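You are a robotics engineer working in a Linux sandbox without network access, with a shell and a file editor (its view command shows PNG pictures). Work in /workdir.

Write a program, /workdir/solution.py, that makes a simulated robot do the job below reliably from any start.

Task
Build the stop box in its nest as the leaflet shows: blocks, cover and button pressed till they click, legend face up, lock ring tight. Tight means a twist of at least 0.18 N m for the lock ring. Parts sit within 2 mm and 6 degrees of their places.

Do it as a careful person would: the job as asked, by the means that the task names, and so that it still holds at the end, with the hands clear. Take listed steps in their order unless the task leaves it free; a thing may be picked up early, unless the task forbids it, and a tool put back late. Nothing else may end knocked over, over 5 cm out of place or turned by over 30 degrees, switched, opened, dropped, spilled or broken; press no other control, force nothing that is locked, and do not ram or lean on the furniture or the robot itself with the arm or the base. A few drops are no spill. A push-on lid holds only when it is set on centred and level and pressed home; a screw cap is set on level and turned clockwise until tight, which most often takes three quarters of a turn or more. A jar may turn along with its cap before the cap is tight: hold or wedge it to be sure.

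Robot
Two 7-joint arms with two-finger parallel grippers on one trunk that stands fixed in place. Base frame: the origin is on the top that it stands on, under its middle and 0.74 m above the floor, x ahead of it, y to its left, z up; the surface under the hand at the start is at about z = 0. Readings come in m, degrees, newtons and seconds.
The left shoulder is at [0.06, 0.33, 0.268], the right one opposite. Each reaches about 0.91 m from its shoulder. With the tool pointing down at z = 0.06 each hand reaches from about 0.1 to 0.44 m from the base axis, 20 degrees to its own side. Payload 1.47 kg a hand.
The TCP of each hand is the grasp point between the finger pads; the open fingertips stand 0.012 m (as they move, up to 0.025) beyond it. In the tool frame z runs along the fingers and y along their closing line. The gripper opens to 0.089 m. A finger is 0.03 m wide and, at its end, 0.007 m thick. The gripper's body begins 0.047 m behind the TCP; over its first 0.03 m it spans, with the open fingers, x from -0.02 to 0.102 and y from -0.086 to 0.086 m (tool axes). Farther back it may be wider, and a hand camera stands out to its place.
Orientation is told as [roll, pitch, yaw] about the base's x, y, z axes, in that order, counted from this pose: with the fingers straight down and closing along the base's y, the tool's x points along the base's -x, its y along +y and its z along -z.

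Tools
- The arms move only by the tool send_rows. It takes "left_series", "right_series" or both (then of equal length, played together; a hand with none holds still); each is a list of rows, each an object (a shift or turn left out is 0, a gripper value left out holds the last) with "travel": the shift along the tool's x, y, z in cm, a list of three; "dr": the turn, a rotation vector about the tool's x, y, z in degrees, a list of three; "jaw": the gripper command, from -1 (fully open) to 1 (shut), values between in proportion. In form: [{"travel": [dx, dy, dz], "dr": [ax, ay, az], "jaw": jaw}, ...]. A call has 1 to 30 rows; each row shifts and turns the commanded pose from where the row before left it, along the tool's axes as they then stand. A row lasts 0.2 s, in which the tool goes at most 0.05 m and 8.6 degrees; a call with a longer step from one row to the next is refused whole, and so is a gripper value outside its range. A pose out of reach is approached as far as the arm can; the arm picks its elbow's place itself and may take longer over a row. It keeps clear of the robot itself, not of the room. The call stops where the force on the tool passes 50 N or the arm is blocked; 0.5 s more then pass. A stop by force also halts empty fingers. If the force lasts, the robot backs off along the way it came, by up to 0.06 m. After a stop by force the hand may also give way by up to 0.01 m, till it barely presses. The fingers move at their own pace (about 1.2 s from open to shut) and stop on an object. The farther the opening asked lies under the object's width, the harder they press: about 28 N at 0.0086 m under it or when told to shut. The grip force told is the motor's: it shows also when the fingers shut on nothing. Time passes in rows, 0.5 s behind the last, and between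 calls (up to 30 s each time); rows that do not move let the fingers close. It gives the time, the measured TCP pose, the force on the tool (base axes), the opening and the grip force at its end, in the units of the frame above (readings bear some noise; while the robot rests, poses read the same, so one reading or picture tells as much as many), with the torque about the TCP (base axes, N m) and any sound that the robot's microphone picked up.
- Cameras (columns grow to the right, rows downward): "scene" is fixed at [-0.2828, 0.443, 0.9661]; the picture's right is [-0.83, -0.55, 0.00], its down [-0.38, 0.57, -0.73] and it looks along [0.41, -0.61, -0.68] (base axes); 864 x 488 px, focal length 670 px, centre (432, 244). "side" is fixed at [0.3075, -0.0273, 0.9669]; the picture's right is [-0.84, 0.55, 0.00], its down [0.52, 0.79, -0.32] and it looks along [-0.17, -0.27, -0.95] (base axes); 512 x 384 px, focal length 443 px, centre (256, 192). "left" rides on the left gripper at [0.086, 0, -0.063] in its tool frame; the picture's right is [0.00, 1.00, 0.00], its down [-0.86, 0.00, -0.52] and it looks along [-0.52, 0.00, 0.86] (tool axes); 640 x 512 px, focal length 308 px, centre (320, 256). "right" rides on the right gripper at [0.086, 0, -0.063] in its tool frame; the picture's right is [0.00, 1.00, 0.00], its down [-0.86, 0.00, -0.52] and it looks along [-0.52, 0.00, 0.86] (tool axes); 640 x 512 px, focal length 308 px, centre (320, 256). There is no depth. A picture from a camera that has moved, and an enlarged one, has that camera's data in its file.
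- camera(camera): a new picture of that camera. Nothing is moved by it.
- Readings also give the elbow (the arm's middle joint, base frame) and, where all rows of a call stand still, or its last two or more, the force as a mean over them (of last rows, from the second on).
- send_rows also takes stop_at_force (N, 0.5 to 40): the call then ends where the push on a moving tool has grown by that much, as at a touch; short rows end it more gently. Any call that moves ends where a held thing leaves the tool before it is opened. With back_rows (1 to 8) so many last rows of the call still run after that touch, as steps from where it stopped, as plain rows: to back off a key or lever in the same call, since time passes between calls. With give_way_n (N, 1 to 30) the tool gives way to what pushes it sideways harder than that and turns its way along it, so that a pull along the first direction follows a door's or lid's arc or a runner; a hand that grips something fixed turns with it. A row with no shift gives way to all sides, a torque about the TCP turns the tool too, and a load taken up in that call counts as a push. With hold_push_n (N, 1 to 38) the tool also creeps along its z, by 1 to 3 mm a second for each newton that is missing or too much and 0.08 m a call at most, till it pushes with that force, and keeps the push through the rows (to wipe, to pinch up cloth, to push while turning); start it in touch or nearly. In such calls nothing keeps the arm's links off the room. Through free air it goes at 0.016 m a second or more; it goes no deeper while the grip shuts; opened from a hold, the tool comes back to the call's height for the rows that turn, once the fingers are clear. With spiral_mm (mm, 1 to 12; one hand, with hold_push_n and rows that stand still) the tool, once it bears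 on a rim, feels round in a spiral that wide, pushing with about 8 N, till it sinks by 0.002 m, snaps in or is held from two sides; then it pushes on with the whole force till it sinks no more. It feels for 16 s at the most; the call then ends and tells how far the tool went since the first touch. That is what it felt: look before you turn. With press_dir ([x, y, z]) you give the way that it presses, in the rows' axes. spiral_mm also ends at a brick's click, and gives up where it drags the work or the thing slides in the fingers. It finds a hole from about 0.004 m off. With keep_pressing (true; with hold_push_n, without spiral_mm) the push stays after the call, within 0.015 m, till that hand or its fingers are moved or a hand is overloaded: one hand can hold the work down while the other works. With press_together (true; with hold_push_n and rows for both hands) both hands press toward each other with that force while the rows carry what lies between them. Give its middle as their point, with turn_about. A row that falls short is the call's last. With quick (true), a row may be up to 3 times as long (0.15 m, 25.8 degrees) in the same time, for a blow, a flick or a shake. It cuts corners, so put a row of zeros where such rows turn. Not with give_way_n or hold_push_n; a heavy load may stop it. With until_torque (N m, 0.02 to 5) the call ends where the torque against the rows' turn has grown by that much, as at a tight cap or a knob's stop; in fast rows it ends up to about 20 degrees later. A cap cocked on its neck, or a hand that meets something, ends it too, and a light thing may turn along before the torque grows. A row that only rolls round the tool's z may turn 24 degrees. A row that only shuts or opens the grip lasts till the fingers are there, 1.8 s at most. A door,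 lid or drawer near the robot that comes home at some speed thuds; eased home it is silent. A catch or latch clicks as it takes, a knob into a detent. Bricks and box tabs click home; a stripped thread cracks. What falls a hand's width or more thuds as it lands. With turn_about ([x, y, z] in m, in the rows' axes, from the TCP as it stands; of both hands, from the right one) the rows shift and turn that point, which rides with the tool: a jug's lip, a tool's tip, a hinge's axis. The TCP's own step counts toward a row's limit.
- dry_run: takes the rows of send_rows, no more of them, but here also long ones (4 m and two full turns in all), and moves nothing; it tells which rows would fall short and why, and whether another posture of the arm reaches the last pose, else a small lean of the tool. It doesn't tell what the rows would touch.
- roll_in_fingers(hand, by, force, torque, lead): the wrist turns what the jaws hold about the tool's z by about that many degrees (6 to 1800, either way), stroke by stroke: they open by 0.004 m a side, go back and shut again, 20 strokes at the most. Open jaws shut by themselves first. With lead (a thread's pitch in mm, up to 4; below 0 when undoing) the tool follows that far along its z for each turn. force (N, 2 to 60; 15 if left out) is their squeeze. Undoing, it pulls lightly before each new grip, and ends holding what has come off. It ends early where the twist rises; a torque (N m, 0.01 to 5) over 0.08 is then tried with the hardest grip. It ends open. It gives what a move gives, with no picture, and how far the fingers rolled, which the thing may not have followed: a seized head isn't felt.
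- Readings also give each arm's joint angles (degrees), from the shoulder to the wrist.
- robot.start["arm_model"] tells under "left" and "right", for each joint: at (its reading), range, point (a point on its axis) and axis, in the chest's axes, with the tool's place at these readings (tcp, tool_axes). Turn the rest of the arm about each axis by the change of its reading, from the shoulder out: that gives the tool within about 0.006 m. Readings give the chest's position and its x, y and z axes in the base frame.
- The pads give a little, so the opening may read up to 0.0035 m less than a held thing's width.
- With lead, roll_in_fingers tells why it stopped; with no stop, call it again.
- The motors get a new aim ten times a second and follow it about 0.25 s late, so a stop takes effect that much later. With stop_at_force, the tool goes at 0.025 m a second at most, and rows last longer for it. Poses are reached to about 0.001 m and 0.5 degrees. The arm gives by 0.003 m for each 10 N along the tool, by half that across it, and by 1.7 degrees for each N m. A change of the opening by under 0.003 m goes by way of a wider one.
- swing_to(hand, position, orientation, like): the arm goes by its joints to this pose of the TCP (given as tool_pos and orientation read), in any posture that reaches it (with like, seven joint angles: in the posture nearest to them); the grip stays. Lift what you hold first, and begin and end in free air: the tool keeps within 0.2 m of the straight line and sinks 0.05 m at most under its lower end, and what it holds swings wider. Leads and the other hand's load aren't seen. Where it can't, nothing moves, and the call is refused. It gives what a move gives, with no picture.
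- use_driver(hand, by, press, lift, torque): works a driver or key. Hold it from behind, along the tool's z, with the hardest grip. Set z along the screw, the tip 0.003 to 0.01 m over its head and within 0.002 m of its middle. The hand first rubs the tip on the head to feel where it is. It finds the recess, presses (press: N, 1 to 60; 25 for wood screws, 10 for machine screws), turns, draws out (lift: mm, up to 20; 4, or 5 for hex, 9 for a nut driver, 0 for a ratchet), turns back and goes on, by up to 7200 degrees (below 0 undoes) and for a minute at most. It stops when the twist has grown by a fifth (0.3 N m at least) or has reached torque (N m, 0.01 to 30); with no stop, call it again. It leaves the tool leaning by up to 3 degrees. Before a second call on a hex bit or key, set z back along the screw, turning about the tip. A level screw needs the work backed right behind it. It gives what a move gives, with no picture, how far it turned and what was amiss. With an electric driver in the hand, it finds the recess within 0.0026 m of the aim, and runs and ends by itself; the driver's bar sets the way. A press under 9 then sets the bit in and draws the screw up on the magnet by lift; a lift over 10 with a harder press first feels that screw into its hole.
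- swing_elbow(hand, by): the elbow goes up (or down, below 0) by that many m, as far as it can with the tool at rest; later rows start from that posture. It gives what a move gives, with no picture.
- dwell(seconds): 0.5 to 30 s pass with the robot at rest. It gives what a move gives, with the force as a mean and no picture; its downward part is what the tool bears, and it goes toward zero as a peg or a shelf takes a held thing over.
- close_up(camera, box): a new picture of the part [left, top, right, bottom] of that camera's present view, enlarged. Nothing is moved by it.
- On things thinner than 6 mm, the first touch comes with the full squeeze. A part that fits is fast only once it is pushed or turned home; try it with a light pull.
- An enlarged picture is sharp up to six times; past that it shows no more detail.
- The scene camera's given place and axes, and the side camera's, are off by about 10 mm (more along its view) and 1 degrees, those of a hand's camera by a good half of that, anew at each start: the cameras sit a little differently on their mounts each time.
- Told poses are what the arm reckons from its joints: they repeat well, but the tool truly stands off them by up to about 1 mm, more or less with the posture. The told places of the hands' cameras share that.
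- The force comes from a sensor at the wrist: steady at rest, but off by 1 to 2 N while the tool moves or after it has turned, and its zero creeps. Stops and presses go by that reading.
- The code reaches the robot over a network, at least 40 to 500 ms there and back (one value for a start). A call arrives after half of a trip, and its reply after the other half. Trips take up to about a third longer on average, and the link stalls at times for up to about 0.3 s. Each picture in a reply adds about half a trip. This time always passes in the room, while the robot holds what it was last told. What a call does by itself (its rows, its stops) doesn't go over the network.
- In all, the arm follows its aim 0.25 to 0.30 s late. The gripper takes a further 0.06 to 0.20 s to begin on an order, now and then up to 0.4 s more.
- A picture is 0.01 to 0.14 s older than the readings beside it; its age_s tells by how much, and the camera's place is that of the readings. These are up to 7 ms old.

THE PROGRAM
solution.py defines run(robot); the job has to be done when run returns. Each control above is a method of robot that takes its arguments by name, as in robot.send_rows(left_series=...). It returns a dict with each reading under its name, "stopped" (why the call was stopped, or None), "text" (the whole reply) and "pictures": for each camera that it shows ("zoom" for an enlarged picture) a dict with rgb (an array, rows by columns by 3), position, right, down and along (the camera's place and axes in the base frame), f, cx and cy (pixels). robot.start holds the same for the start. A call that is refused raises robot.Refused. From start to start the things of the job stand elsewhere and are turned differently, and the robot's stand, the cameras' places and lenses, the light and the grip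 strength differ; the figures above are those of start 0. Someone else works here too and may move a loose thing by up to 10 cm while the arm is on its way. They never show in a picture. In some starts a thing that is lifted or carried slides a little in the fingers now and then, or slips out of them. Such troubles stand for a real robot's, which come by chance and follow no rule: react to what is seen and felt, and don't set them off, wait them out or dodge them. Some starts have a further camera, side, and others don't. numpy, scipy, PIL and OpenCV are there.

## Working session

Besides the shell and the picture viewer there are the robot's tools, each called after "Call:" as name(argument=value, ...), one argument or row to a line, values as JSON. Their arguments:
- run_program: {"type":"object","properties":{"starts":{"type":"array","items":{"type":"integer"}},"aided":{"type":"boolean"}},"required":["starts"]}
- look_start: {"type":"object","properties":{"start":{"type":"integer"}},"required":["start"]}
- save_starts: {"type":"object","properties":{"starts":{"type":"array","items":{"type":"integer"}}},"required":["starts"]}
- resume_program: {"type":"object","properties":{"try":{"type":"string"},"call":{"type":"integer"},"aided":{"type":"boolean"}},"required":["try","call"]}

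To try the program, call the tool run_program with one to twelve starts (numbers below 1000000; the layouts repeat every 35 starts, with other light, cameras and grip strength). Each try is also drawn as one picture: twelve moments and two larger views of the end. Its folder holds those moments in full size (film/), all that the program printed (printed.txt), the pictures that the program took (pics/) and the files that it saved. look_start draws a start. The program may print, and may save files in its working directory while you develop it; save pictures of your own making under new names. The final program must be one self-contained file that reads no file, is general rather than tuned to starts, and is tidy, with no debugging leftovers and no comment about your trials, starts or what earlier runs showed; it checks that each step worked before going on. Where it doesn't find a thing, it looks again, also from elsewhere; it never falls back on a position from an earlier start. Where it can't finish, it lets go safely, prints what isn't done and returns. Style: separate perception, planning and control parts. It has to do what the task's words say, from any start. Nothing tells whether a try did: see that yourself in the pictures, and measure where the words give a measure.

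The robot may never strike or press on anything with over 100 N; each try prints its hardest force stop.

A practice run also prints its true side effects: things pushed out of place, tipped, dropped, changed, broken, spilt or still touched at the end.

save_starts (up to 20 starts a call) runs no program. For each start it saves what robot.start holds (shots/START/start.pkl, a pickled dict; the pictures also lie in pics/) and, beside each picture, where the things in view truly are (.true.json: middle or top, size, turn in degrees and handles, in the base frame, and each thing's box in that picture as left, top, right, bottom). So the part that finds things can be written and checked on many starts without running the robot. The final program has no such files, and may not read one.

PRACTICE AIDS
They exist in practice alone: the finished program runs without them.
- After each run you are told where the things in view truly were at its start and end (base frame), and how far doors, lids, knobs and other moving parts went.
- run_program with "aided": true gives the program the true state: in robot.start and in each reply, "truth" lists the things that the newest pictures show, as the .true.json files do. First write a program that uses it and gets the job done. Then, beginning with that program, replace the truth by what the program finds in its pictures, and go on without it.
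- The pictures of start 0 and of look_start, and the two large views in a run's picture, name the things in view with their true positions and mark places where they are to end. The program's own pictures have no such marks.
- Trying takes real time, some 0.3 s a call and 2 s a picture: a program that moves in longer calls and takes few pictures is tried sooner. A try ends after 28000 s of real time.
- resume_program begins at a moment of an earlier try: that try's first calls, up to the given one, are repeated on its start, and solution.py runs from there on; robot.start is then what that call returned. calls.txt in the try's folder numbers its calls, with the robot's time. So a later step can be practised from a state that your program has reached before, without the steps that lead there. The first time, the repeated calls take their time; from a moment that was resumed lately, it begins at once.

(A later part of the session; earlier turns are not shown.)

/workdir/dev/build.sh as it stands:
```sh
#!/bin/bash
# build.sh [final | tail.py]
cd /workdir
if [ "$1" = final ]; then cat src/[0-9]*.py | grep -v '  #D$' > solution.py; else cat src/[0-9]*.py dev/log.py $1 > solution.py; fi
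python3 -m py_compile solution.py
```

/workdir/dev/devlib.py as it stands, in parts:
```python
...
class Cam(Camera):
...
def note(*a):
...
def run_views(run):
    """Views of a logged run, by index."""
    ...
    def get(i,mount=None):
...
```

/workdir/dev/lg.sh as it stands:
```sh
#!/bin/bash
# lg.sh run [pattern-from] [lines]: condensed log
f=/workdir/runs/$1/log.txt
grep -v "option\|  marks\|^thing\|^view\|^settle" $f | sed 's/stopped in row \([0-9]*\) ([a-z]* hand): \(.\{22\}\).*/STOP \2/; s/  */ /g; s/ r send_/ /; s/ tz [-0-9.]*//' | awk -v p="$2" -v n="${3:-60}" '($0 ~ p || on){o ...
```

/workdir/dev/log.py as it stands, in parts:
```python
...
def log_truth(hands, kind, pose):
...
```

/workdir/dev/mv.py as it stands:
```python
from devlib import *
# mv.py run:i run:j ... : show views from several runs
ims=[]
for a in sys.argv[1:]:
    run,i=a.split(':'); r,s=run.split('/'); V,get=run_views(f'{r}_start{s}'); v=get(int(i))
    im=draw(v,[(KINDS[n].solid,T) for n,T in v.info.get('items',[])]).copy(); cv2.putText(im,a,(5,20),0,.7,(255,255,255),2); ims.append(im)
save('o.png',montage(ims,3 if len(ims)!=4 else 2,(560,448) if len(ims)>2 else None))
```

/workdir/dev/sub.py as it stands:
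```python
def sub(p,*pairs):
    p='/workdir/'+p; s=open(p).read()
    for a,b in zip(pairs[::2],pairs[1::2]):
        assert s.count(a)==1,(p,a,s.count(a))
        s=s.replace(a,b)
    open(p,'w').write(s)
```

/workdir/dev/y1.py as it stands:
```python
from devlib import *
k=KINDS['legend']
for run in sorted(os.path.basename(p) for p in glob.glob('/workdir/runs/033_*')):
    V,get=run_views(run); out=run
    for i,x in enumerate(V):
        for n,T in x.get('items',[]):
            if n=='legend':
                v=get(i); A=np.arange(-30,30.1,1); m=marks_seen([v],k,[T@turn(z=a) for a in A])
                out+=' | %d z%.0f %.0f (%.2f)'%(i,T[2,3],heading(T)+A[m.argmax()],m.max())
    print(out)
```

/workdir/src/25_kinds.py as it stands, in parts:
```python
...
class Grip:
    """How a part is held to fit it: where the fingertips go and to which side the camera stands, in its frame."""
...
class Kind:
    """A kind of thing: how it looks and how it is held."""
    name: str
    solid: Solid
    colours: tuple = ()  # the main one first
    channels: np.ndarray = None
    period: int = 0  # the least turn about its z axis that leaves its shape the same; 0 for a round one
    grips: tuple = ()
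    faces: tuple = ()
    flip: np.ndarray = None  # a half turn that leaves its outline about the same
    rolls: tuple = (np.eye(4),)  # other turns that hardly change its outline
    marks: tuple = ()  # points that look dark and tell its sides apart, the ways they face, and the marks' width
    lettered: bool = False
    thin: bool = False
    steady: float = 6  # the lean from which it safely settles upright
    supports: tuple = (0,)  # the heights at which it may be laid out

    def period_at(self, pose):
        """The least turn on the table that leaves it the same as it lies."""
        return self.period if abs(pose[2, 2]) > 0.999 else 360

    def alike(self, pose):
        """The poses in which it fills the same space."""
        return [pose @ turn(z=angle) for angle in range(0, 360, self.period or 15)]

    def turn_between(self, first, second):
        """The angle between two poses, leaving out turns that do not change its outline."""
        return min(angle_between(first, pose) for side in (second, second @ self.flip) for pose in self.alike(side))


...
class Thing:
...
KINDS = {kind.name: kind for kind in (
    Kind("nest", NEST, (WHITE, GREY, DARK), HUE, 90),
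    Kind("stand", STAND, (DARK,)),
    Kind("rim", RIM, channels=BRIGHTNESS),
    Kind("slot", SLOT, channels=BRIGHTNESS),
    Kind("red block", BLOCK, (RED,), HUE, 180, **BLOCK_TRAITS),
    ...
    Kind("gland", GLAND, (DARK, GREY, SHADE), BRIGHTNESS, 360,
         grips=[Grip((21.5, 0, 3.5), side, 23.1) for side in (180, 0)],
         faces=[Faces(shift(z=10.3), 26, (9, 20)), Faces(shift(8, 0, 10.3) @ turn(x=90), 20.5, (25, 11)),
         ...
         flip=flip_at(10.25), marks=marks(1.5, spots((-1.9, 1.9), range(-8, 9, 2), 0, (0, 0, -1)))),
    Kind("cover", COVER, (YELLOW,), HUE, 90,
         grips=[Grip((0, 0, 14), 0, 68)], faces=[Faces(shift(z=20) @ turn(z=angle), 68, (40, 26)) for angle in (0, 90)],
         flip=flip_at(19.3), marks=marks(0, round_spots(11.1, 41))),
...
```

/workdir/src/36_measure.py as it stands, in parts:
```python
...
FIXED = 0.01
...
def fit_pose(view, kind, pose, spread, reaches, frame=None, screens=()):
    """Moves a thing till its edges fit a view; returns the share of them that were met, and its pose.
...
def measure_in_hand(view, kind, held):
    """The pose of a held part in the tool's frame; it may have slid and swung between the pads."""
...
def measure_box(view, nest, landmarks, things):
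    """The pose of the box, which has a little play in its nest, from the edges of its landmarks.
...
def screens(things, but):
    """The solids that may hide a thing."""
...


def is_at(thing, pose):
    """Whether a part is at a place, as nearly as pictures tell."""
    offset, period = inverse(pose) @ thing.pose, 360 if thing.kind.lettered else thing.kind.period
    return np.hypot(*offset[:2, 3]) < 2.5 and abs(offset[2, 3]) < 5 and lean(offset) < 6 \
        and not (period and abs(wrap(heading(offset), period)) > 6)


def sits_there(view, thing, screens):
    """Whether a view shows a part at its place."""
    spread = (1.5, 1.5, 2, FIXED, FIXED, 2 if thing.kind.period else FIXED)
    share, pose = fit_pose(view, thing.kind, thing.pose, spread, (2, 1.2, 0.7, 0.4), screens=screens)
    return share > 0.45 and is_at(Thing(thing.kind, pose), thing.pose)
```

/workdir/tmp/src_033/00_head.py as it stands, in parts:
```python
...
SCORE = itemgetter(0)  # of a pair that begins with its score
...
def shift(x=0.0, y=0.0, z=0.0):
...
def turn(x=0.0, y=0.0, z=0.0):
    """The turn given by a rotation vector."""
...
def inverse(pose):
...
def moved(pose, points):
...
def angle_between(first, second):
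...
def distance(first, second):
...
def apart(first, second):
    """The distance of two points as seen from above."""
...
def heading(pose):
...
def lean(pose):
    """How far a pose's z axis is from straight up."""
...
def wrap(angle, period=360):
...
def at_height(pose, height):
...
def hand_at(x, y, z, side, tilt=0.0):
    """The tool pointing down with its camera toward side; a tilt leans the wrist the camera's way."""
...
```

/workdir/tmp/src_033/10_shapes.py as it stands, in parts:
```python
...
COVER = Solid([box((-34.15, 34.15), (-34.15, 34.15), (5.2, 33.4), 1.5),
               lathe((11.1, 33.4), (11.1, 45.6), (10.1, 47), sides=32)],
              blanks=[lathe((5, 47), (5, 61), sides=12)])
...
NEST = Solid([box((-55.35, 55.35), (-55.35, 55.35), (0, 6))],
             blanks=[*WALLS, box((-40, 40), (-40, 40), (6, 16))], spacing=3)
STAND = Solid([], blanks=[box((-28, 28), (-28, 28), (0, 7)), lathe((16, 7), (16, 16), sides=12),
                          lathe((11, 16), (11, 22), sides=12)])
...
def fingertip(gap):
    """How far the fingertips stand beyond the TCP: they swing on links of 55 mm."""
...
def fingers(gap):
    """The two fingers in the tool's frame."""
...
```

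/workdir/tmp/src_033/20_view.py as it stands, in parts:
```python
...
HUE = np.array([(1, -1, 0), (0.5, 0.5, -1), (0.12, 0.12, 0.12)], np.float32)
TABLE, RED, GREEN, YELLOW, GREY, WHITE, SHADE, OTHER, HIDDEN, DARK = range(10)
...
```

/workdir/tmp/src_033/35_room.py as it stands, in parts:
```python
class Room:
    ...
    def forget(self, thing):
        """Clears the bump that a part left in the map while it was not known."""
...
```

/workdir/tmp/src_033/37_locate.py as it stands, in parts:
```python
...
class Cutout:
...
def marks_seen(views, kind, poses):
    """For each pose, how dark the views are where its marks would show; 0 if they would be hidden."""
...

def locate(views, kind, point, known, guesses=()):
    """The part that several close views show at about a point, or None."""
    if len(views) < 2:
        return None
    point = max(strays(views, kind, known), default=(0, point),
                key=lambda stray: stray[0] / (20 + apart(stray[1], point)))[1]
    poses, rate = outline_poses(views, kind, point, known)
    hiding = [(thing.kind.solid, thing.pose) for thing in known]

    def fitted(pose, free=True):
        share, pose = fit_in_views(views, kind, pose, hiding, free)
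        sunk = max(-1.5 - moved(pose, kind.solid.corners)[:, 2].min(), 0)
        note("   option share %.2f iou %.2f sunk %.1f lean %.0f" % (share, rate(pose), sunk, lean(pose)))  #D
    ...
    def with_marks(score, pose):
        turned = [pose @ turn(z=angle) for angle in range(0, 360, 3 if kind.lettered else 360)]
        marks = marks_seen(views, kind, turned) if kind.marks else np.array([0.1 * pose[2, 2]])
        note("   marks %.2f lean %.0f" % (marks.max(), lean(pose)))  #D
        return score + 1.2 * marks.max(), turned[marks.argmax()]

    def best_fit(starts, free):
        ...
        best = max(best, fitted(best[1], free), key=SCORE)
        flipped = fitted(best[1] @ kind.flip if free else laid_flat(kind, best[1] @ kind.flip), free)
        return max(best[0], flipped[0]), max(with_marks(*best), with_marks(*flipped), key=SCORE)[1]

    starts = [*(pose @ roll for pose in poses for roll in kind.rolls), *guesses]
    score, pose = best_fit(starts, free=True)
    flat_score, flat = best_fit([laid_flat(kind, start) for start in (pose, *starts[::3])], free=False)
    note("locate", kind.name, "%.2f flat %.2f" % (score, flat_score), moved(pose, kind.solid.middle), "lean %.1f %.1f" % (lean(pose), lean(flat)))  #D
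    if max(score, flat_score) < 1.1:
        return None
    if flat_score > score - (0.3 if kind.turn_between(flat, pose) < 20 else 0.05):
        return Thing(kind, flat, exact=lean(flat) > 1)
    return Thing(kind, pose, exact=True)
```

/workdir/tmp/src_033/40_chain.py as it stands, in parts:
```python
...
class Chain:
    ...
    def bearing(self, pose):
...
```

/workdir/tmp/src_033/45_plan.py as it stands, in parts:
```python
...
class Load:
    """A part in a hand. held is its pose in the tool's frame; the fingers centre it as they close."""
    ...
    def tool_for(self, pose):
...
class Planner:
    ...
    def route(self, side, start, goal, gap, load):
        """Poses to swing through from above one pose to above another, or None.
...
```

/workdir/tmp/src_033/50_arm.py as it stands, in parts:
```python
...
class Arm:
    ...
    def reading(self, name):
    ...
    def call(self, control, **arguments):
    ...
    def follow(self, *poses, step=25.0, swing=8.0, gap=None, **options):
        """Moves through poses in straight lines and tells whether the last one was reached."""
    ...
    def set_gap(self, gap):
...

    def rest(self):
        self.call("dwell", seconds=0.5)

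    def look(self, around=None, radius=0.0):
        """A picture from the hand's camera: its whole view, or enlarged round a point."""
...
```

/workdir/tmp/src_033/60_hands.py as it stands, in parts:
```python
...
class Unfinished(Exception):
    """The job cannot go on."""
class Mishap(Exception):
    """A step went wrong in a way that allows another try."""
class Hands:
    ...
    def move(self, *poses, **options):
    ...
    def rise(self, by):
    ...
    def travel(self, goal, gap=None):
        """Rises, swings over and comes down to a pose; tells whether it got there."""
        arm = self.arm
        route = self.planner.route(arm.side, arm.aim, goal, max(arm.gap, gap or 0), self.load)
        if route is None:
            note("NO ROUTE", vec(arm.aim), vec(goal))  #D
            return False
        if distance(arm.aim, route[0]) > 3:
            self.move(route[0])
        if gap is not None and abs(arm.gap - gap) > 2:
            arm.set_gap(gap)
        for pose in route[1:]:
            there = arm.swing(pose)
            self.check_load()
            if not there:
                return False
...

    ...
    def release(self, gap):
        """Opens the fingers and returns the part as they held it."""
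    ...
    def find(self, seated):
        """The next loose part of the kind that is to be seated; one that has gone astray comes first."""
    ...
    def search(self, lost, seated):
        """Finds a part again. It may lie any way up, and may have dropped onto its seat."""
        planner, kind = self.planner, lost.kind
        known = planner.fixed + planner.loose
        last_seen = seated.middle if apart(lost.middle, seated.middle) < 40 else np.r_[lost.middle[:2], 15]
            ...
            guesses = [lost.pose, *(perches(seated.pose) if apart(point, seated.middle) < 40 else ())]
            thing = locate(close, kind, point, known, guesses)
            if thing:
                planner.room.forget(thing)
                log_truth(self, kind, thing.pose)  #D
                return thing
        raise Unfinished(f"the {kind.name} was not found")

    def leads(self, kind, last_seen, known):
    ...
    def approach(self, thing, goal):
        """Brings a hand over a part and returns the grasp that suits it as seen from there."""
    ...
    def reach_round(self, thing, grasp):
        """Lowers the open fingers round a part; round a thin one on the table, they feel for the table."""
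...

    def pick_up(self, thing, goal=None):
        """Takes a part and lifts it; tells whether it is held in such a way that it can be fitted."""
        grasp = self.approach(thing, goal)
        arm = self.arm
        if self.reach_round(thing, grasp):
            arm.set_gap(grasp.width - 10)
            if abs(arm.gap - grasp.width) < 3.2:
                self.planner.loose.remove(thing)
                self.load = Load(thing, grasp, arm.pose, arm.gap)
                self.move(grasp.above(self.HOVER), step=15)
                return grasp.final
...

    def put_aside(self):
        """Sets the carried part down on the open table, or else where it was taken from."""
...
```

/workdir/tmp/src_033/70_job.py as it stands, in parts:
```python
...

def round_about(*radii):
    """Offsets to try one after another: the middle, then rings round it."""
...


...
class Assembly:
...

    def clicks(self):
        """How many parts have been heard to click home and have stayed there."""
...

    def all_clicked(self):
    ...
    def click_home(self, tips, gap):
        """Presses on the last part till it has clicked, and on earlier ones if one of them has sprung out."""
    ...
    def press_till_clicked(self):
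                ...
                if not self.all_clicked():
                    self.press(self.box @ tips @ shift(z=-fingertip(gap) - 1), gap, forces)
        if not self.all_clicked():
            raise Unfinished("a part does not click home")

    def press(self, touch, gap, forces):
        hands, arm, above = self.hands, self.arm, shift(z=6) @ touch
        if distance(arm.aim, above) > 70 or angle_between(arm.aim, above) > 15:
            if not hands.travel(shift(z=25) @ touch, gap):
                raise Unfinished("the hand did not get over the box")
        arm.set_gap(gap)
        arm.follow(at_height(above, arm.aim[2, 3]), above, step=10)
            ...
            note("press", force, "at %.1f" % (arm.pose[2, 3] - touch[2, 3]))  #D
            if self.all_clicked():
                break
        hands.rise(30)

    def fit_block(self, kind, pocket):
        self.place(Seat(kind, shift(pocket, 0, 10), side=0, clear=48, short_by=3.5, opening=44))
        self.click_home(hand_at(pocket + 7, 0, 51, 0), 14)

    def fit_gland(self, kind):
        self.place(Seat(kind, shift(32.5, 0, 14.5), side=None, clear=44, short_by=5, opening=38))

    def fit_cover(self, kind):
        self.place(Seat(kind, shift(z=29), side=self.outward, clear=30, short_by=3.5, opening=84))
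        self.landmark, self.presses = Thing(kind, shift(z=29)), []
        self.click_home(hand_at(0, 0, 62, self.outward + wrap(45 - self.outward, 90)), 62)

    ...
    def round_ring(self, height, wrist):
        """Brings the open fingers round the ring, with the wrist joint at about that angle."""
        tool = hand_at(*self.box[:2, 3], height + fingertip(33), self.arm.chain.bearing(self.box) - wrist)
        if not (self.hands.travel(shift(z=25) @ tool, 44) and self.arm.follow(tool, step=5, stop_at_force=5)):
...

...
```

```bash
cd /workdir; dev/lg.sh 033_start40 "^STEP cover" 45; echo; dev/lg.sh 033_start38 "^STEP ring" 36; cd dev; OMP_NUM_THREADS=1 python3 y1.py
```

```text
STEP cover
GRASP cover right [ 287.21 -207.74 0. 72. ] lean 0 tool [ 287.21 -207.74 31.89 72. ] tilt 0 68 83 True cost -16
 224.3  3 [ 232.5 -417.8 150.2 90. ] F [ 0. -0.1 -0.4] gap 37.5 0.1 J [-68 -31 172 -91]
 226.1  1 [ 232.3 -418.6 149.9 89.9] F [ 0. 0. -0.1] gap 83.3 0.0 J [-68 -31 172 -91]
 227.9 r swing 0 [ 287.2 -207.6 149.7 72.1] F [-0.2 -0.3 0.2] gap 83.3 0.1 J [-39 0 164 -43]
 229.5  3 [ 287. -207.9 87.2 72.1] F [-0.3 -0.1 0.1] gap 83.3 0.0 J [-29 0 169 -44]
fit cover [ 0.39 0.4 -0. -0. 0. 0.01] 0.99
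 231.4  1 [ 286.7 -209.3 87.1 72.1] F [-0.4 -0.2 0.1] gap 83.3 0.0 J [-29 -1 170 -44]
 234.5  12 [ 286.5 -209.4 32. 72.1] F [0.2 0. 0. ] gap 83.3 0.1 J [-15 -1 172 -44]
 236.1  1 [ 286.4 -209.5 32. 72.1] F [0.1 0. 0.3] gap 68.0 24.9 J [-15 -1 172 -44]
 237.7  4 [ 286.2 -209.5 86.7 72.1] F [ 0. -0.3 -0.8] gap 68.0 24.7 J [-29 -1 170 -44]
 239.1  3 [ 286.1 -209.4 150.7 72.1] F [ 0.5 -0.2 -0.7] gap 68.0 25.3 J [-39 0 164 -44]
 240.8 r swing 0 [ 231.9 -365. 149.7 -0.3] F [-0.5 -0.1 -0.4] gap 68.0 25.4 J [-68 -10 175 -3]
 242.2  2 [ 232. -364.8 106. -0.2] F [-0.1 -0.7 -0.4] gap 68.0 24.9 J [-65 -18 181 2]
 243.6  3 [ 232.8 -365.3 91.6 -0.2] F [-0.2 -0.1 -0.3] gap 68.0 24.7 J [-69 -40 181 16]
fit cover [-0.31 -0.05 0.1 -0.04 0.5 -0.08] 1.0
fit rim [-0.69 -0.28 -0. 0. -0. 0.09] 0.85
 244.9  1 [ 232.9 -365.3 90.8 -0.2] F [-0.4 0.1 -0.8] gap 68.0 24.5 J [-68 -40 180 16]
 249.0  16 [ 232.1 -365.4 61.7 -0.2] F [ 0.3 -0.7 -1.3] gap 68.0 25.2 J [-73 -62 181 27] heard: snap STOP the force on the tool 
insert [0 0] short by 0.6
 250.4  1 [ 232.3 -365.5 62.6 -0.2] F [0.2 0. 0.2] gap 84.5 0.0 J [-73 -62 181 27]
 251.7  3 [ 232. -365. 102.4 -0.2] F [0.3 0.2 0. ] gap 84.5 0.0 J [-80 -50 178 26]
fit cover [-0.87 0.03 -0.14 -0. 0. -0.1 ] 1.0
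STEP legend
GRASP legend right [257.84 -60.59 16. -89.95] lean 0 tool [257.84 -60.59 34.65 0.05] tilt 0 58 73 True cost -3
 253.5  2 [ 232.3 -365.5 150. -0.2] F [ 0.3 -0.2 0.2] gap 84.5 0.1 J [-83 -41 172 28]
 254.6  1 [ 232.4 -365.4 150.1 -0.2] F [ 0.3 -0.1 0.2] gap 73.2 0.1 J [-83 -41 172 28]
 256.8 r swing 0 [257.4 -60.6 149.4 -0.2] F [ 0.4 -0.1 0.3] gap 73.2 0.1 J [-20 2 151 54]
 258.4  3 [258.1 -61.1 89.9 0.3] F [ 0. -0.2 0.1] gap 73.2 0.1 J [-12 2 155 53]
fit legend [ 0.36 -0.27 -0. -0. -0. -0. ] 1.0
 260.1  1 [258. -61. 90.3 0.3] F [0.2 0.1 0.3] gap 73.2 0.1 J [-12 2 155 53]
 263.1  11 [258.2 -61.1 35. 0.3] F [-0.1 -0.1 0.1] gap 73.2 0.1 J [ -1 2 157 53]
 264.7  1 [258.3 -61. 35. 0.3] F [-0.1 -0.2 0.3] gap 57.5 23.2 J [ -1 2 157 53]
 266.2  4 [257.9 -60.9 89.4 0.3] F [-0.2 -0.1 -0.2] gap 57.5 23.1 J [-12 3 155 52]
 267.6  3 [257.7 -61.3 149.2 0.3] F [ 0.2 0.1 -0.5] gap 57.5 23.2 J [-20 3 151 52]
 269.7 r swing 0 [ 232.2 -365.2 150.1 -0.5] F [ 0.1 -0.2 -0.2] gap 57.5 23.3 J [-68 -10 175 -3]
 270.9  1 [ 232.1 -364.9 130.4 0. ] F [ 0. -0.2 -0.2] gap 57.5 22.9 J [-67 -10 178 -3]
 272.2  3 [ 232. -365.1 114.8 0. ] F [0.1 0.1 0.1] gap 57.5 22.9 J [-65 -11 180 -3]
fit legend [-0.1 0.11 -0.36 -0.12 0.21 -0. ] 0.86
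fit cover [-0.14 0.13 -0. 0. 0. -0.05] 1.0
 273.6  1 [ 232. -365.1 114.8 0. ] F [0. 0.2 0. ] gap 57.5 23.1 J [-65 -11 180 -3]
 278.0  19 [ 232.3 -365.4 83.8 0. ] F [0.2 0.1 0.6] gap 57.5 23.4 J [-70 -47 181 19] STOP the force on the tool 
insert [0 0] short by 3.2
 279.4  1 [ 232. -365.1 83.8 0. ] F [-0.3 0. 0. ] gap 70.5 0.1 J [-70 -46 181 19]
 280.7  3 [ 231.5 -364.8 128. -0. ] F [-0.2 0. 0. ] gap 70.5 0.0 J [-77 -38 176 20]

STEP ring
GRASP ring right [315.23 -2.94 0. 0. ] lean 0 tool [315.23 -2.94 26.44 45. ] tilt 0 32.8 47.8 True cost -16
 450.9  1 [ 282.4 -115.7 149.9 60.1] F [-0.1 0.1 -0.5] gap 70.7 0.1 J [-26 1 156 -17]
 452.4  1 [ 282.4 -115.7 149.8 60.1] F [ 0. 0.1 -0.1] gap 47.6 0.1 J [-26 1 156 -17]
 453.8 r swing 0 [315.8 -2.8 150. 45.1] F [ 0.5 0. -0.2] gap 47.6 0.0 J [ -4 3 135 7]
 455.2  3 [315.2 -2.8 81.6 45. ] F [0.7 0.3 0. ] gap 47.6 0.1 J [ 4 3 139 7]
fit ring [ 0.18 -0.51 -0. 0. -0. 0. ] 0.99
 456.7  1 [314.2 -2.8 81.5 45. ] F [ 0.3 0.5 -0.5] gap 47.6 0.1 J [ 4 3 140 7]
 459.8  11 [314.7 -2.4 26.5 45.1] F [-0.1 -0.4 0. ] gap 47.6 0.1 J [ 12 3 140 8]
 461.2  1 [314.6 -2.5 26.5 45.1] F [-0.2 -0.2 0.3] gap 32.6 26.1 J [ 12 3 141 8]
 462.7  4 [314.5 -2.7 81. 45. ] F [ 0.2 -0.5 0. ] gap 32.6 25.4 J [ 4 4 140 7]
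 464.0  3 [314.4 -3. 150.2 45.1] F [ 0.2 0.2 -0.2] gap 32.6 25.5 J [ -4 4 136 7]
 465.3 r swing 0 [ 282.6 -115.8 149.8 45. ] F [ 0.2 -0.2 0. ] gap 32.6 25.3 J [-26 0 155 -1]
 466.3  1 [ 282.5 -116.2 139.7 45. ] F [ 0.4 -0.3 0.3] gap 32.6 25.5 J [-25 0 156 -1]
 467.6  3 [ 282.5 -116. 124.4 45. ] F [-0.7 -0.4 0. ] gap 32.6 26.1 J [-23 0 158 -1]
fit ring [-0.08 -0.19 -0.7 -0.07 0.26 -0.01] 0.92
fit cover [ 0.12 -0.08 0. -0. -0. -0.01] 0.98
 468.7  1 [ 282.5 -115.9 124.5 45. ] F [-0.7 -0.3 0.1] gap 32.6 26.0 J [-23 0 158 -1]
 472.1  15 [ 283.2 -115.4 102.2 45.1] F [ 0.3 0.4 -0.1] gap 32.6 25.5 J [-19 0 159 -1] STOP the force on the tool 
insert [0 0] short by 2.4
 473.2 r dwell 0 [ 283.1 -115.8 102.4 45.1] F [ 1.4 2.3 -0.3] gap 32.6 25.4 J [-19 0 159 -2]
 474.1  1 [ 282.4 -116.1 104.5 45. ] F [-1.3 0.3 -2.1] gap 32.6 25.6 J [-19 0 159 -2]
 475.0  1 [ 283.1 -116.5 105.4 44.6] F [ 0.3 2.2 -1.5] gap 32.6 25.3 J [-19 0 158 -1]
 476.4  5 [ 283.5 -115.9 102.8 44.6] F [0.3 1.8 0.2] gap 32.6 25.8 J [-19 0 158 -1] STOP the force on the tool 
insert [-0.75 0. ] short by 3.0
 477.6 r dwell 0 [ 282.5 -116.2 103. 44.5] F [ 1.5 1.4 -0.1] gap 32.6 25.8 J [-19 1 159 -1]
 478.4  1 [ 281.5 -117.6 104.3 44.5] F [-0.1 0.6 -2.5] gap 32.6 26.0 J [-19 0 159 -1]
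 479.3  1 [ 284.1 -114.5 105.1 45.2] F [-1.4 -1. -2.5] gap 32.6 25.6 J [-19 0 158 -2]
 480.6  5 [ 283.8 -114.3 102.5 45.3] F [-0.4 -0.3 0.5] gap 32.6 26.0 J [-18 1 159 -2] STOP the force on the tool 
insert [0.75 0. ] short by 2.7
 481.8 r dwell 0 [ 283.8 -114.3 102.5 45.3] F [-0.4 -0.2 0.5] gap 32.6 25.8 J [-18 1 159 -2]
 482.6  1 [ 284. -114.4 104.9 45.3] F [ 0.5 0.1 -1.9] gap 32.6 25.5 J [-19 1 158 -2]
 483.5  1 [ 284. -115.9 105.3 44.8] F [-0.2 2.6 -0.8] gap 32.6 25.5 J [-19 0 159 -2]
 484.9  5 [ 283.4 -116.3 102.8 44.8] F [-0.1 0.7 0.7] gap 32.6 25.3 J [-19 0 159 -2] STOP the force on the tool 
insert [-0.37 0.65] short by 3.0
 486.1 r dwell 0 [ 283.4 -116.2 102.8 44.8] F [-0.1 0.6 0.5] gap 32.6 24.8 J [-19 0 159 -2]
033_start36 | 38 z16 -88 (-0.08) | 39 z96 -88 (0.36) | 40 z62 -89 (0.31)
033_start38 | 34 z16 -89 (0.51) | 35 z96 -89 (0.51) | 36 z62 -89 (0.51)
033_start40 | 27 z16 -89 (0.14) | 28 z96 -90 (0.30) | 29 z62 -89 (-0.14)
033_start46 | 27 z16 -89 (0.17) | 28 z96 -90 (0.32) | 29 z62 -92 (0.27)
033_start49
033_start50 | 26 z16 -89 (0.45) | 27 z97 -89 (0.48) | 28 z62 -88 (0.47)
033_start51 | 29 z16 -89 (0.42) | 30 z96 -89 (0.47) | 31 z96 -91 (0.47) | 32 z96 -89 (0.48) | 33 z0 -88 (0.44) | 34 z96 -88 (0.47) | 35 z96 -88 (0.47) | 36 z96 -89 (0.46) | 37 z62 -84 (0.29)
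033_start54 | 36 z16 -89 (0.27) | 37 z97 -88 (0.37) | 38 z62 -91 (0.32)
033_start58 | 40 z16 -89 (0.15) | 41 z96 -89 (0.40) | 42 z62 -91 (0.31)
033_start62 | 31 z16 -89 (0.43) | 32 z96 -89 (0.47) | 33 z62 -89 (0.50)
033_start66 | 33 z16 -89 (0.44) | 34 z96 -88 (0.46) | 35 z62 -89 (0.47)
033_start68 | 31 z16 -89 (0.20) | 32 z97 -90 (0.33) | 33 z62 -90 (0.28)
```

```bash
cd /workdir/dev && cat > e40.py <<'EOF'
from sub import sub
sub('src/25_kinds.py',
'''    supports: tuple = (0,)  # the heights at which it may be laid out
''','''    supports: tuple = (0,)  # the heights at which it may be laid out
    weight: float = 0.1  # N
''',
'''    Kind("nest", NEST, (WHITE, GREY, DARK), HUE, 90),
    Kind("stand", STAND, (DARK,)),''','''    Kind("nest", NEST, (WHITE, GREY, DARK), HUE, 90, weight=0.7),
    Kind("stand", STAND, (DARK,), weight=0),''',
'''         grips=[Grip((21.5, 0, 3.5), side, 23.1) for side in (180, 0)],''',
'''         grips=[Grip((8.5, 0, 10.5), side, 26.2) for side in (180, 0)],''',
'''    Kind("cover", COVER, (YELLOW,), HUE, 90,
''','''    Kind("cover", COVER, (YELLOW,), HUE, 90, weight=0.55,
''')
sub('src/36_measure.py',
'''def is_at(thing, pose):
    """Whether a part is at a place, as nearly as pictures tell."""
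    offset, period = inverse(pose) @ thing.pose, 360 if thing.kind.lettered else thing.kind.period
    return np.hypot(*offset[:2, 3]) < 2.5 and abs(offset[2, 3]) < 5 and lean(offset) < 6 \\
        and not (period and abs(wrap(heading(offset), period)) > 6)
''','''def is_at(thing, pose, proud=5):
    """Whether a part is at a place, or at most so proud of it, as nearly as pictures tell."""
    offset, kind = inverse(pose) @ thing.pose, thing.kind
    period, turned = (360, 4.5) if kind.lettered else (kind.period, 6)
    return np.hypot(*offset[:2, 3]) < 2.5 and -5 < offset[2, 3] < max(proud, 5) and lean(offset) < 6 \\
        and not (period and abs(wrap(heading(offset), period)) > turned)
''',
'''    share, pose = fit_pose(view, thing.kind, thing.pose, spread, (2, 1.2, 0.7, 0.4), screens=screens)
    return''','''    share, pose = fit_pose(view, thing.kind, thing.pose, spread, (2, 1.2, 0.7, 0.4), screens=screens)
    if thing.kind.lettered:
        pose = read_marks([view], thing.kind, pose)[1]
        note("lettering", heading(pose))  #D
    return''')
sub('src/37_locate.py',
'''def locate(views, kind, point, known, guesses=()):
    """The part that several close views show at about a point, or None."""
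    if len(views) < 2:
        return None
''','''def read_marks(views, kind, pose):
    """How plainly the views show a part's marks, and its pose with any lettering turned as they show it."""
    turned = [pose @ turn(z=angle) for angle in range(360 if kind.lettered else 1)]
    seen = marks_seen(views, kind, turned) if kind.marks else np.array([0.1 * pose[2, 2]])
    note("   marks %.2f lean %.0f" % (seen.max(), lean(pose)))  #D
    return seen.max(), turned[seen.argmax()]


def locate(views, kind, point, known, guesses=()):
    """How well several close views show a part at about a point, from 0 to 2, and that part."""
    if len(views) < 2:
        return 0, None
''',
'''        turned = [pose @ turn(z=angle) for angle in range(0, 360, 3 if kind.lettered else 360)]
        marks = marks_seen(views, kind, turned) if kind.marks else np.array([0.1 * pose[2, 2]])
        note("   marks %.2f lean %.0f" % (marks.max(), lean(pose)))  #D
        return score + 1.2 * marks.max(), turned[marks.argmax()]
''','''        seen, pose = read_marks(views, kind, pose)
        return score + 1.2 * seen, pose
''',
'''    if max(score, flat_score) < 1.1:
        return None
    if flat_score > score - (0.3 if kind.turn_between(flat, pose) < 20 else 0.05):
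        return Thing(kind, flat, exact=lean(flat) > 1)
    return Thing(kind, pose, exact=True)
''','''    if flat_score > score - (0.3 if kind.turn_between(flat, pose) < 20 else 0.05):
        return max(score, flat_score), Thing(kind, flat, exact=lean(flat) > 1)
    return score, Thing(kind, pose, exact=True)
''')
sub('src/50_arm.py',
'''    def rest(self):
        self.call("dwell", seconds=0.5)
''','''    def weigh(self):
        """The downward force on the tool at rest."""
        self.call("dwell", seconds=1.5)
        return -self.reading("contact_force")[2]
''')
sub('src/60_hands.py',
'''        if distance(arm.aim, route[0]) > 3:
            self.move(route[0])
''','''        if distance(arm.aim, route[0]) > 3 and not self.move(route[0]) and distance(arm.pose, route[0]) > 25:
            return False
''',
'''        planner, kind = self.planner, lost.kind
''','''        planner, kind, finds = self.planner, lost.kind, []
''',
'''            thing = locate(close, kind, point, known, guesses)
            if thing:
                planner.room.forget(thing)
                log_truth(self, kind, thing.pose)  #D
                return thing
        raise Unfinished(f"the {kind.name} was not found")
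''','''            finds.append(locate(close, kind, point, known, guesses))
            if SCORE(finds[-1]) > 1.4:
                break
        score, thing = max(finds, key=SCORE)
        if score < 1.1:
            raise Unfinished(f"the {kind.name} was not found")
        planner.room.forget(thing)
        log_truth(self, kind, thing.pose)  #D
        return thing
''',
'''    def pick_up(self, thing, goal=None):
        """Takes a part and lifts it; tells whether it is held in such a way that it can be fitted."""
        grasp = self.approach(thing, goal)
        arm = self.arm
        if self.reach_round(thing, grasp):
            arm.set_gap(grasp.width - 10)
            if abs(arm.gap - grasp.width) < 3.2:
''','''    def lifts_box(self, weight):
        """Whether the box hangs on the hand, which would otherwise bear that weight."""
        fixed = self.planner.fixed
        if apart(self.arm.pose[:3, 3], fixed[0].middle) > 70:
            return False
        extra = self.arm.weigh() - weight
        note("extra weight %.2f" % extra)  #D
        return extra > 0.6 * sum(thing.kind.weight for thing in fixed)

    def comes_free(self, grasp, weight):
        """Lifts a gripped part a little, and sets it back if something holds it."""
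        start = self.arm.aim
        if self.arm.follow(grasp.above(5), step=2.5, stop_at_force=6) and not self.lifts_box(weight):
            return True
        note("NOT FREE")  #D
        self.arm.follow(start, step=2.5, stop_at_force=6)
        return False

    def pick_up(self, thing, goal=None):
        """Takes a part and lifts it; tells whether it is held in such a way that it can be fitted."""
        grasp = self.approach(thing, goal)
        arm = self.arm
        weight = arm.weigh() + thing.kind.weight
        if self.reach_round(thing, grasp):
            arm.set_gap(grasp.width - 10)
            if abs(arm.gap - grasp.width) < 3.2 and self.comes_free(grasp, weight):
''',
'''                self.load = Load(thing, grasp, arm.pose, arm.gap)
''','''                self.load = load
''',
'''            arm.set_gap(grasp.width - 10)
            if abs''','''            arm.set_gap(grasp.width - 10)
            load = Load(thing, grasp, arm.pose, arm.gap)
            if abs''')
s=open('/workdir/src/70_job.py').read()
a=s.index('def round_about'); b=s.index('    def clicks(self):')
s=s[:a]+'''def round_about(radius, count):
    """Offsets to try one after another: the middle, then a ring round it."""
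    angles = np.linspace(-np.pi, np.pi, count, endpoint=False)
    return [(0, 0), *zip(radius * np.cos(angles), radius * np.sin(angles))]


@dataclass
class Seat:
    """Where a part goes, in the frame of the box, and how it is brought there."""
    kind: Kind
    pose: np.ndarray
    side: float  # toward which the hand's camera is to stand; None if the part may not be turned for that
    clear: float  # the height over the seat from which the part is aimed
    short_by: float  # a part that stops higher than this over the seat has caught on an edge
    opening: float  # the gap of the fingers as they let go
    lowest: float = -2  # the height over the seat down to which the hand feels for it
    push_home: object = None  # what is done once the fingers have let go, if they cannot take the part all the way


class Assembly:
    """Fits the parts one by one."""
    POCKETS = -16.2, 0, 16.2
    TIGHT = 0.25  # N m

    def __init__(self, hands, nest):
        self.hands, self.arm = hands, hands.arms["right"]
        self.nest = nest
        self.outward = self.arm.chain.bearing(nest) - heading(nest)
        self.landmarks = [Thing(KINDS["rim"], nest), Thing(KINDS["slot"], nest)]
        self.clicks_due = 0
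        self.presses = []

    def steps(self):
        """What fits each of the parts, in their order."""
        return [partial(self.fit_block, pocket=pocket) for pocket in self.POCKETS] + [
            self.fit_gland, self.fit_cover, self.fit_legend, self.fit_ring, self.fit_button]

    def place(self, seat):
        """Brings a part onto its seat, wherever it lies or falls on the way; returns it as it sits."""
        seated = Thing(seat.kind, self.nest @ seat.pose)
        for _ in range(16):
            try:
                if self.try_placing(seat, seated):
                    self.hands.planner.fixed.append(seated)
                    return seated
            except Mishap as mishap:
                print(f"Trying again: {mishap}.")
                note("MISHAP", mishap)  #D
        raise Unfinished(f"the {seat.kind.name} could not be fitted")

    def try_placing(self, seat, seated):
        """Tells whether the part has got onto its seat; it may first have to be set down and taken anew."""
        hands = self.hands
        if hands.load:
            hands.put_aside()
        thing = hands.find(seated)
        if is_at(thing, seated.pose, seat.short_by):
            hands.planner.loose.remove(thing)
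            if not seat.push_home:
                return True
        elif hands.pick_up(thing, seated.pose if seat.side is None else None):
            self.set_in(seat)
        else:
            return False
        if seat.push_home:
            seat.push_home()
        if not self.sees(seated):
            hands.astray.append(seated)
            raise Mishap(f"the {seat.kind.name} is not seen on its seat")
        return True

    def set_in(self, seat):
        """Puts the carried part on its seat and lets go."""
        hands, load, pose = self.hands, self.hands.load, seat.pose
        if seat.side is not None:
            pose = min(seat.kind.alike(pose), key=lambda pose: abs(wrap(heading(load.tool_for(pose)) - seat.side)))
        if not hands.travel(shift(z=seat.clear + 15) @ load.tool_for(self.nest @ pose)):
            raise Mishap("the hand did not get over the box")
        if not any(self.insert(seat, pose, round_about(*ring)) for ring in ((0.75, 2), (0.9, 4), (1.4, 6), (2, 6))):
            raise Mishap(f"the {seat.kind.name} did not go in")
        hands.release(seat.opening)
        hands.rise(min(seat.clear + 10, 50))

    def sees(self, thing):
        view = self.arm.look(thing.middle, 50)
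        log_truth(self.hands, thing.kind, thing.pose)  #D
        return sits_there(view, thing, screens(self.hands.planner.fixed, thing))

    def aim_at(self, pose, clear):
        """Holds the part a clear height over a pose, and finds from two pictures where the tool has to go."""
        hands, arm, load = self.hands, self.arm, self.hands.load
        hands.move(shift(z=clear) @ load.tool_for(self.nest @ pose), step=5, stop_at_force=4)
        below = arm.look(moved(self.nest, (0, 0, 40)), 56)
        view = arm.look(moved(arm.pose @ load.held, load.kind.solid.middle), max(load.kind.solid.radius + 8, 36))
        held = measure_in_hand(view, load.kind, load.held)
        if held is None:
            load.upright = False
            raise Mishap(f"the {load.kind.name} does not sit in the fingers as it should")
        load.held = held
        parts = [thing for thing in hands.planner.fixed if thing.kind.grips] + [Thing(load.kind, below.tool @ held)]
        box = measure_box(below, self.nest, self.landmarks, parts)
        log_aim(hands, view, held, box)  #D
        return load.tool_for(box @ pose)

    def insert(self, seat, pose, offsets):
        """Lowers the part; where it catches on an edge, it is tried a little beside. Tells whether it went in."""
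        hands, arm, tool = self.hands, self.arm, self.aim_at(pose, seat.clear)
        clicks, weight = self.clicks(), arm.weigh()
        for offset in offsets:
            goal = shift(z=seat.lowest) @ tool @ shift(*offset)
            hands.move(at_height(goal, arm.aim[2, 3]))
            hands.move(goal, step=2, stop_at_force=3)
            note("insert", np.array(offset), "short by %.1f" % (arm.pose[2, 3] - tool[2, 3]))  #D
            if arm.pose[2, 3] < tool[2, 3] + seat.short_by:
                return True
            arm.weigh()
            if self.clicks() > clicks:
                return True
            hands.rise(3)
            if hands.lifts_box(weight):
                hands.move(goal, step=1, stop_at_force=6)
                note("ENGAGED", "short by %.1f" % (arm.pose[2, 3] - tool[2, 3]))  #D
                return True
        hands.move(shift(z=seat.clear) @ tool, step=15)
        return False

'''+s[b:]
open('/workdir/src/70_job.py','w').write(s)
sub('src/70_job.py',
'''                    self.press(self.box @ tips @ shift(z=-fingertip(gap) - 1), gap, forces)
''','''                    self.press(tips, gap, forces, self.all_clicked)
''',
'''    def press(self, touch, gap, forces):
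        hands, arm, above = self.hands, self.arm, shift(z=6) @ touch
        if distance(arm.aim, above) > 70 or angle_between(arm.aim, above) > 15:
            if not hands.travel(shift(z=25) @ touch, gap):
                raise Unfinished("the hand did not get over the box")
''','''    def press(self, tips, gap, forces, done, proud=6):
        """Presses with the fingertips on a part that stands at most so proud, ever harder till it is done."""
        hands, arm, touch = self.hands, self.arm, self.nest @ tips @ shift(z=-fingertip(gap) - 1)
        above = shift(z=proud) @ touch
        if distance(arm.aim, above) > 70 or angle_between(arm.aim, above) > 15:
            if not hands.travel(shift(z=20) @ above, gap):
                raise Unfinished("the hand did not get over the box")
''',
'''            if self.all_clicked():
                break
        hands.rise(30)
''','''            if done():
                break
        hands.rise(24 + proud)
''',
'''        self.place(Seat(kind, shift(pocket, 0, 10), side=0, clear=48, short_by=3.5, opening=44))
        self.click_home(hand_at(pocket + 7, 0, 51, 0), 14)

    def fit_gland(self, kind):
        self.place(Seat(kind, shift(32.5, 0, 14.5), side=None, clear=44, short_by=5, opening=38))

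    def fit_cover(self, kind):
        self.place(Seat(kind, shift(z=29), side=self.outward, clear=30, short_by=3.5, opening=84))
        self.landmark, self.presses = Thing(kind, shift(z=29)), []
''','''        self.landmarks.append(self.place(Seat(kind, shift(pocket, 0, 10), side=0, clear=48, short_by=3.5, opening=44)))
        self.click_home(hand_at(pocket + 7, 0, 51, 0), 14)

    def fit_gland(self, kind):
        self.place(Seat(kind, shift(32.5, 0, 14.5), side=None, clear=52, short_by=17.5, opening=34, lowest=13,
                        push_home=self.push_gland))

    def push_gland(self):
        """Pushes the gland down its slot with the shut fingers, and opens them to let the camera see it."""
        def is_down():
            return self.arm.pose[2, 3] - fingertip(0) < 36.5

        side = 180 * round(heading(inverse(self.nest) @ self.arm.aim) / 180)
        self.press(hand_at(41.5, 0, 35.2, side), 0, (3, 6, 10), is_down, proud=20)
        self.arm.set_gap(50)

    def fit_cover(self, kind):
        cover = self.place(Seat(kind, shift(z=29), side=self.outward, clear=45, short_by=3.5, opening=84))
        self.landmarks, self.presses = [cover], []
''',
'''        tool = hand_at(*self.box[:2, 3], height + fingertip(33), self.arm.chain.bearing(self.box) - wrist)''',
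'''        tool = hand_at(*self.nest[:2, 3], height + fingertip(33), self.arm.chain.bearing(self.nest) - wrist)''')
open('/workdir/dev/log.py','a').write('''def log_aim(hands, view, held, box):
    kind = hands.load.kind; log_truth(hands, kind, view.tool @ held)
    truth = hands.arm.readings.get("truth") or []
    key = {"red block": "red contact", "green block": "green contact", "cover": "box cover", "ring": "lock ring"}.get(kind.name, kind.name)
    c = moved(view.tool @ held, kind.solid.middle); R = view.tool[:3, :3].T
    ts = [np.multiply(t["centre"], 1000) for t in truth if key in t["name"]]
    bs = [np.multiply(t["centre"], 1000) for t in truth if "box base" in t["name"]]
    if ts and bs:
        e = c - min(ts, key=lambda t: np.linalg.norm(t - c)); b = box[:3, 3] - bs[0]
        note("AIMERR", kind.name, "part", R @ e, "box", (R @ b)[:2], "rel", (R @ (b - e))[:2])
''')
EOF
PYTHONPATH=.:$PYTHONPATH python3 e40.py && ./build.sh && grep -n "self.box\|\.rest(" ../src/*.py; python3 - <<'EOF'
import sys; sys.path.insert(0,'/workdir/dev')
from devlib import *
T=hand_at(0,0,0,30); print(heading(T), heading(hand_at(0,0,0,180)))
EOF
cat /workdir/src/40_chain.py
```

```text
29.999999999999986 180.0

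# ======================================================================================
# Planning: postures, grasps and routes
# ======================================================================================

ROUTE_HEIGHTS = (150, 200, 260, 330, 400)


class Chain:
    """The seven joints of an arm."""

    def __init__(self, model, chest):
        self.rest = np.array(model["at"])
        self.limits = np.array(model["range"]) + (3, -3)
        self.points = moved(chest, np.multiply(model["point"], 1000))
        self.axes = np.array(model["axis"]) @ chest[:3, :3].T
        self.axes /= np.linalg.norm(self.axes, axis=1, keepdims=True)
        tool = shift(*np.multiply(model["tcp"], 1000))
        tool[:3, :3] = Rotation.from_matrix(np.transpose(model["tool_axes"])).as_matrix()
        self.tool = chest @ tool
        self.foot = self.points[0, :2]

    def forward(self, joints):
        """The tool's pose, and a point on each joint's axis with its direction."""
        frame, points, axes = np.eye(4), [], []
        for point, axis, angle in zip(self.points, self.axes, joints - self.rest):
            points.append(moved(frame, point))
            axes.append(frame[:3, :3] @ axis)
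            step = turn(*axis * angle)
            step[:3, 3] = point - step[:3, :3] @ point
            frame = frame @ step
        return frame @ self.tool, np.array(points), np.array(axes)

    def bearing(self, pose):
        x, y = pose[:2, 3] - self.foot
        return np.degrees(np.arctan2(y, x))

    def posture(self, goal):
        """The joint angles for a pose, or None. The elbow is on top, and leans a little when tightly folded."""
        sense, bearing = np.sign(self.axes[0, 2]), self.bearing(goal)
        joints = np.array([sense * bearing, 0, 0, 130, 0, 50, sense * wrap(bearing - heading(goal))])
        for _ in range(25):
            tool, points, axes = self.forward(joints)
            miss = np.r_[(goal[:3, 3] - tool[:3, 3]) / 4, tool[:3, :3] @ turn_between(tool, goal)]
            slopes = np.vstack([np.radians(np.cross(axes, tool[:3, 3] - points)).T / 4, axes.T])
            elbow = np.clip(165 - joints[3], -12, 0) - joints[2]
            step = np.linalg.lstsq(np.vstack([slopes, 0.01 * np.eye(7)[2]]), np.r_[miss, 0.01 * elbow], rcond=None)[0]
            before, joints = joints, np.clip(joints + step / max(1, np.abs(step).max() / 30), *self.limits.T)
            if np.abs(joints - before).max() < 0.05:
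                break
        return joints if np.linalg.norm(miss) < 0.3 else None

    def reaches(self, goal):
        """Whether the arm can come down to a pose from above, with its links clear of the trunk.

        Near its foot it gains a little more by leaning its elbow.
        """
        outward = turn(z=self.bearing(goal))[:3, 0]
        if self.posture(goal) is None and self.posture(shift(*20 * outward) @ goal) is None:
            return False
        above = self.posture(at_height(goal, ROUTE_HEIGHTS[0]))
        if above is None:
            return False
        joints = self.forward(above)[1]
        return np.linalg.norm(np.linspace(joints[:-1, :2], joints[1:, :2], 12), axis=2).min() > 88
```

```bash
cd /workdir/dev && PYTHONPATH=.:$PYTHONPATH python3 - <<'EOF'
from sub import sub
sub('src/70_job.py','''with the shut fingers, and opens them to let the camera see it."""''','''with the shut fingers."""''',
'''proud=20)
        self.arm.set_gap(50)
''','''proud=20)
''')
EOF
./build.sh; cat > y2.py <<'EOF'
from devlib import *
import time
k=KINDS['legend']
for run in sorted(os.path.basename(p) for p in glob.glob('/workdir/runs/03[0-3]_*')):
    try: V,get=run_views(run)
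    except Exception: continue
    out=run
    for i,x in enumerate(V):
        for n,T in x.get('items',[]):
            if n=='legend' and abs(T[2,3]-62)<1:
                v=get(i); t=time.time(); sh,P=fit_pose(v,k,T,(1.5,1.5,2,FIXED,FIXED,FIXED),(2,1.2,.7,.4)); m,P=read_marks([v],k,P)
                out+=' | %d z%.0f %.0f (%.2f) %.1fs'%(i,T[2,3],heading(P),m,time.time()-t)
    print(out)
EOF
OMP_NUM_THREADS=1 python3 y2.py
```

```text
030_start0 | 28 z62 -90 (0.28) 0.1s
030_start11 | 34 z62 -89 (0.34) 0.1s
030_start14 | 35 z62 -89 (0.52) 0.1s
030_start23 | 28 z62 -90 (0.32) 0.1s
030_start3
030_start30 | 29 z62 -87 (0.00) 0.1s
031_start0
031_start2
031_start4
031_start7
032_start2 | 60 z62 -88 (0.31) 0.1s | 63 z62 -87 (0.54) 0.1s
032_start21
032_start3
032_start4 | 44 z62 -89 (0.31) 0.1s
032_start7 | 58 z62 -88 (0.29) 0.1s
032_start9 | 65 z62 -90 (0.43) 0.1s
033_start36 | 40 z62 -87 (0.32) 0.1s
033_start38 | 36 z62 -89 (0.51) 0.1s
033_start40 | 29 z62 -91 (-0.13) 0.1s
033_start46 | 29 z62 -88 (0.29) 0.1s
033_start49
033_start50 | 28 z62 -89 (0.48) 0.1s
033_start51 | 37 z62 -89 (0.48) 0.1s
033_start54 | 38 z62 -88 (0.33) 0.1s
033_start58 | 42 z62 -89 (0.32) 0.1s
033_start62 | 33 z62 -89 (0.50) 0.1s
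033_start66 | 35 z62 -89 (0.49) 0.1s
033_start68 | 33 z62 -88 (0.27) 0.1s
```

```bash
cd /workdir; ls runs/033_start51; grep -il "legend" runs/033_start51/*; cd dev; python3 mv.py 033/51:37 033/51:38 033/51:39 033/51:40 033/40:29 033/36:40
```

```text
calls.txt
film
film.png
log.txt
pics
printed.txt
solution.py
views.pkl
runs/033_start51/log.txt
runs/033_start51/printed.txt
runs/033_start51/solution.py
runs/033_start51/views.pklgrep: runs/033_start51/film: Is a directory
grep: runs/033_start51/pics: Is a directory
```

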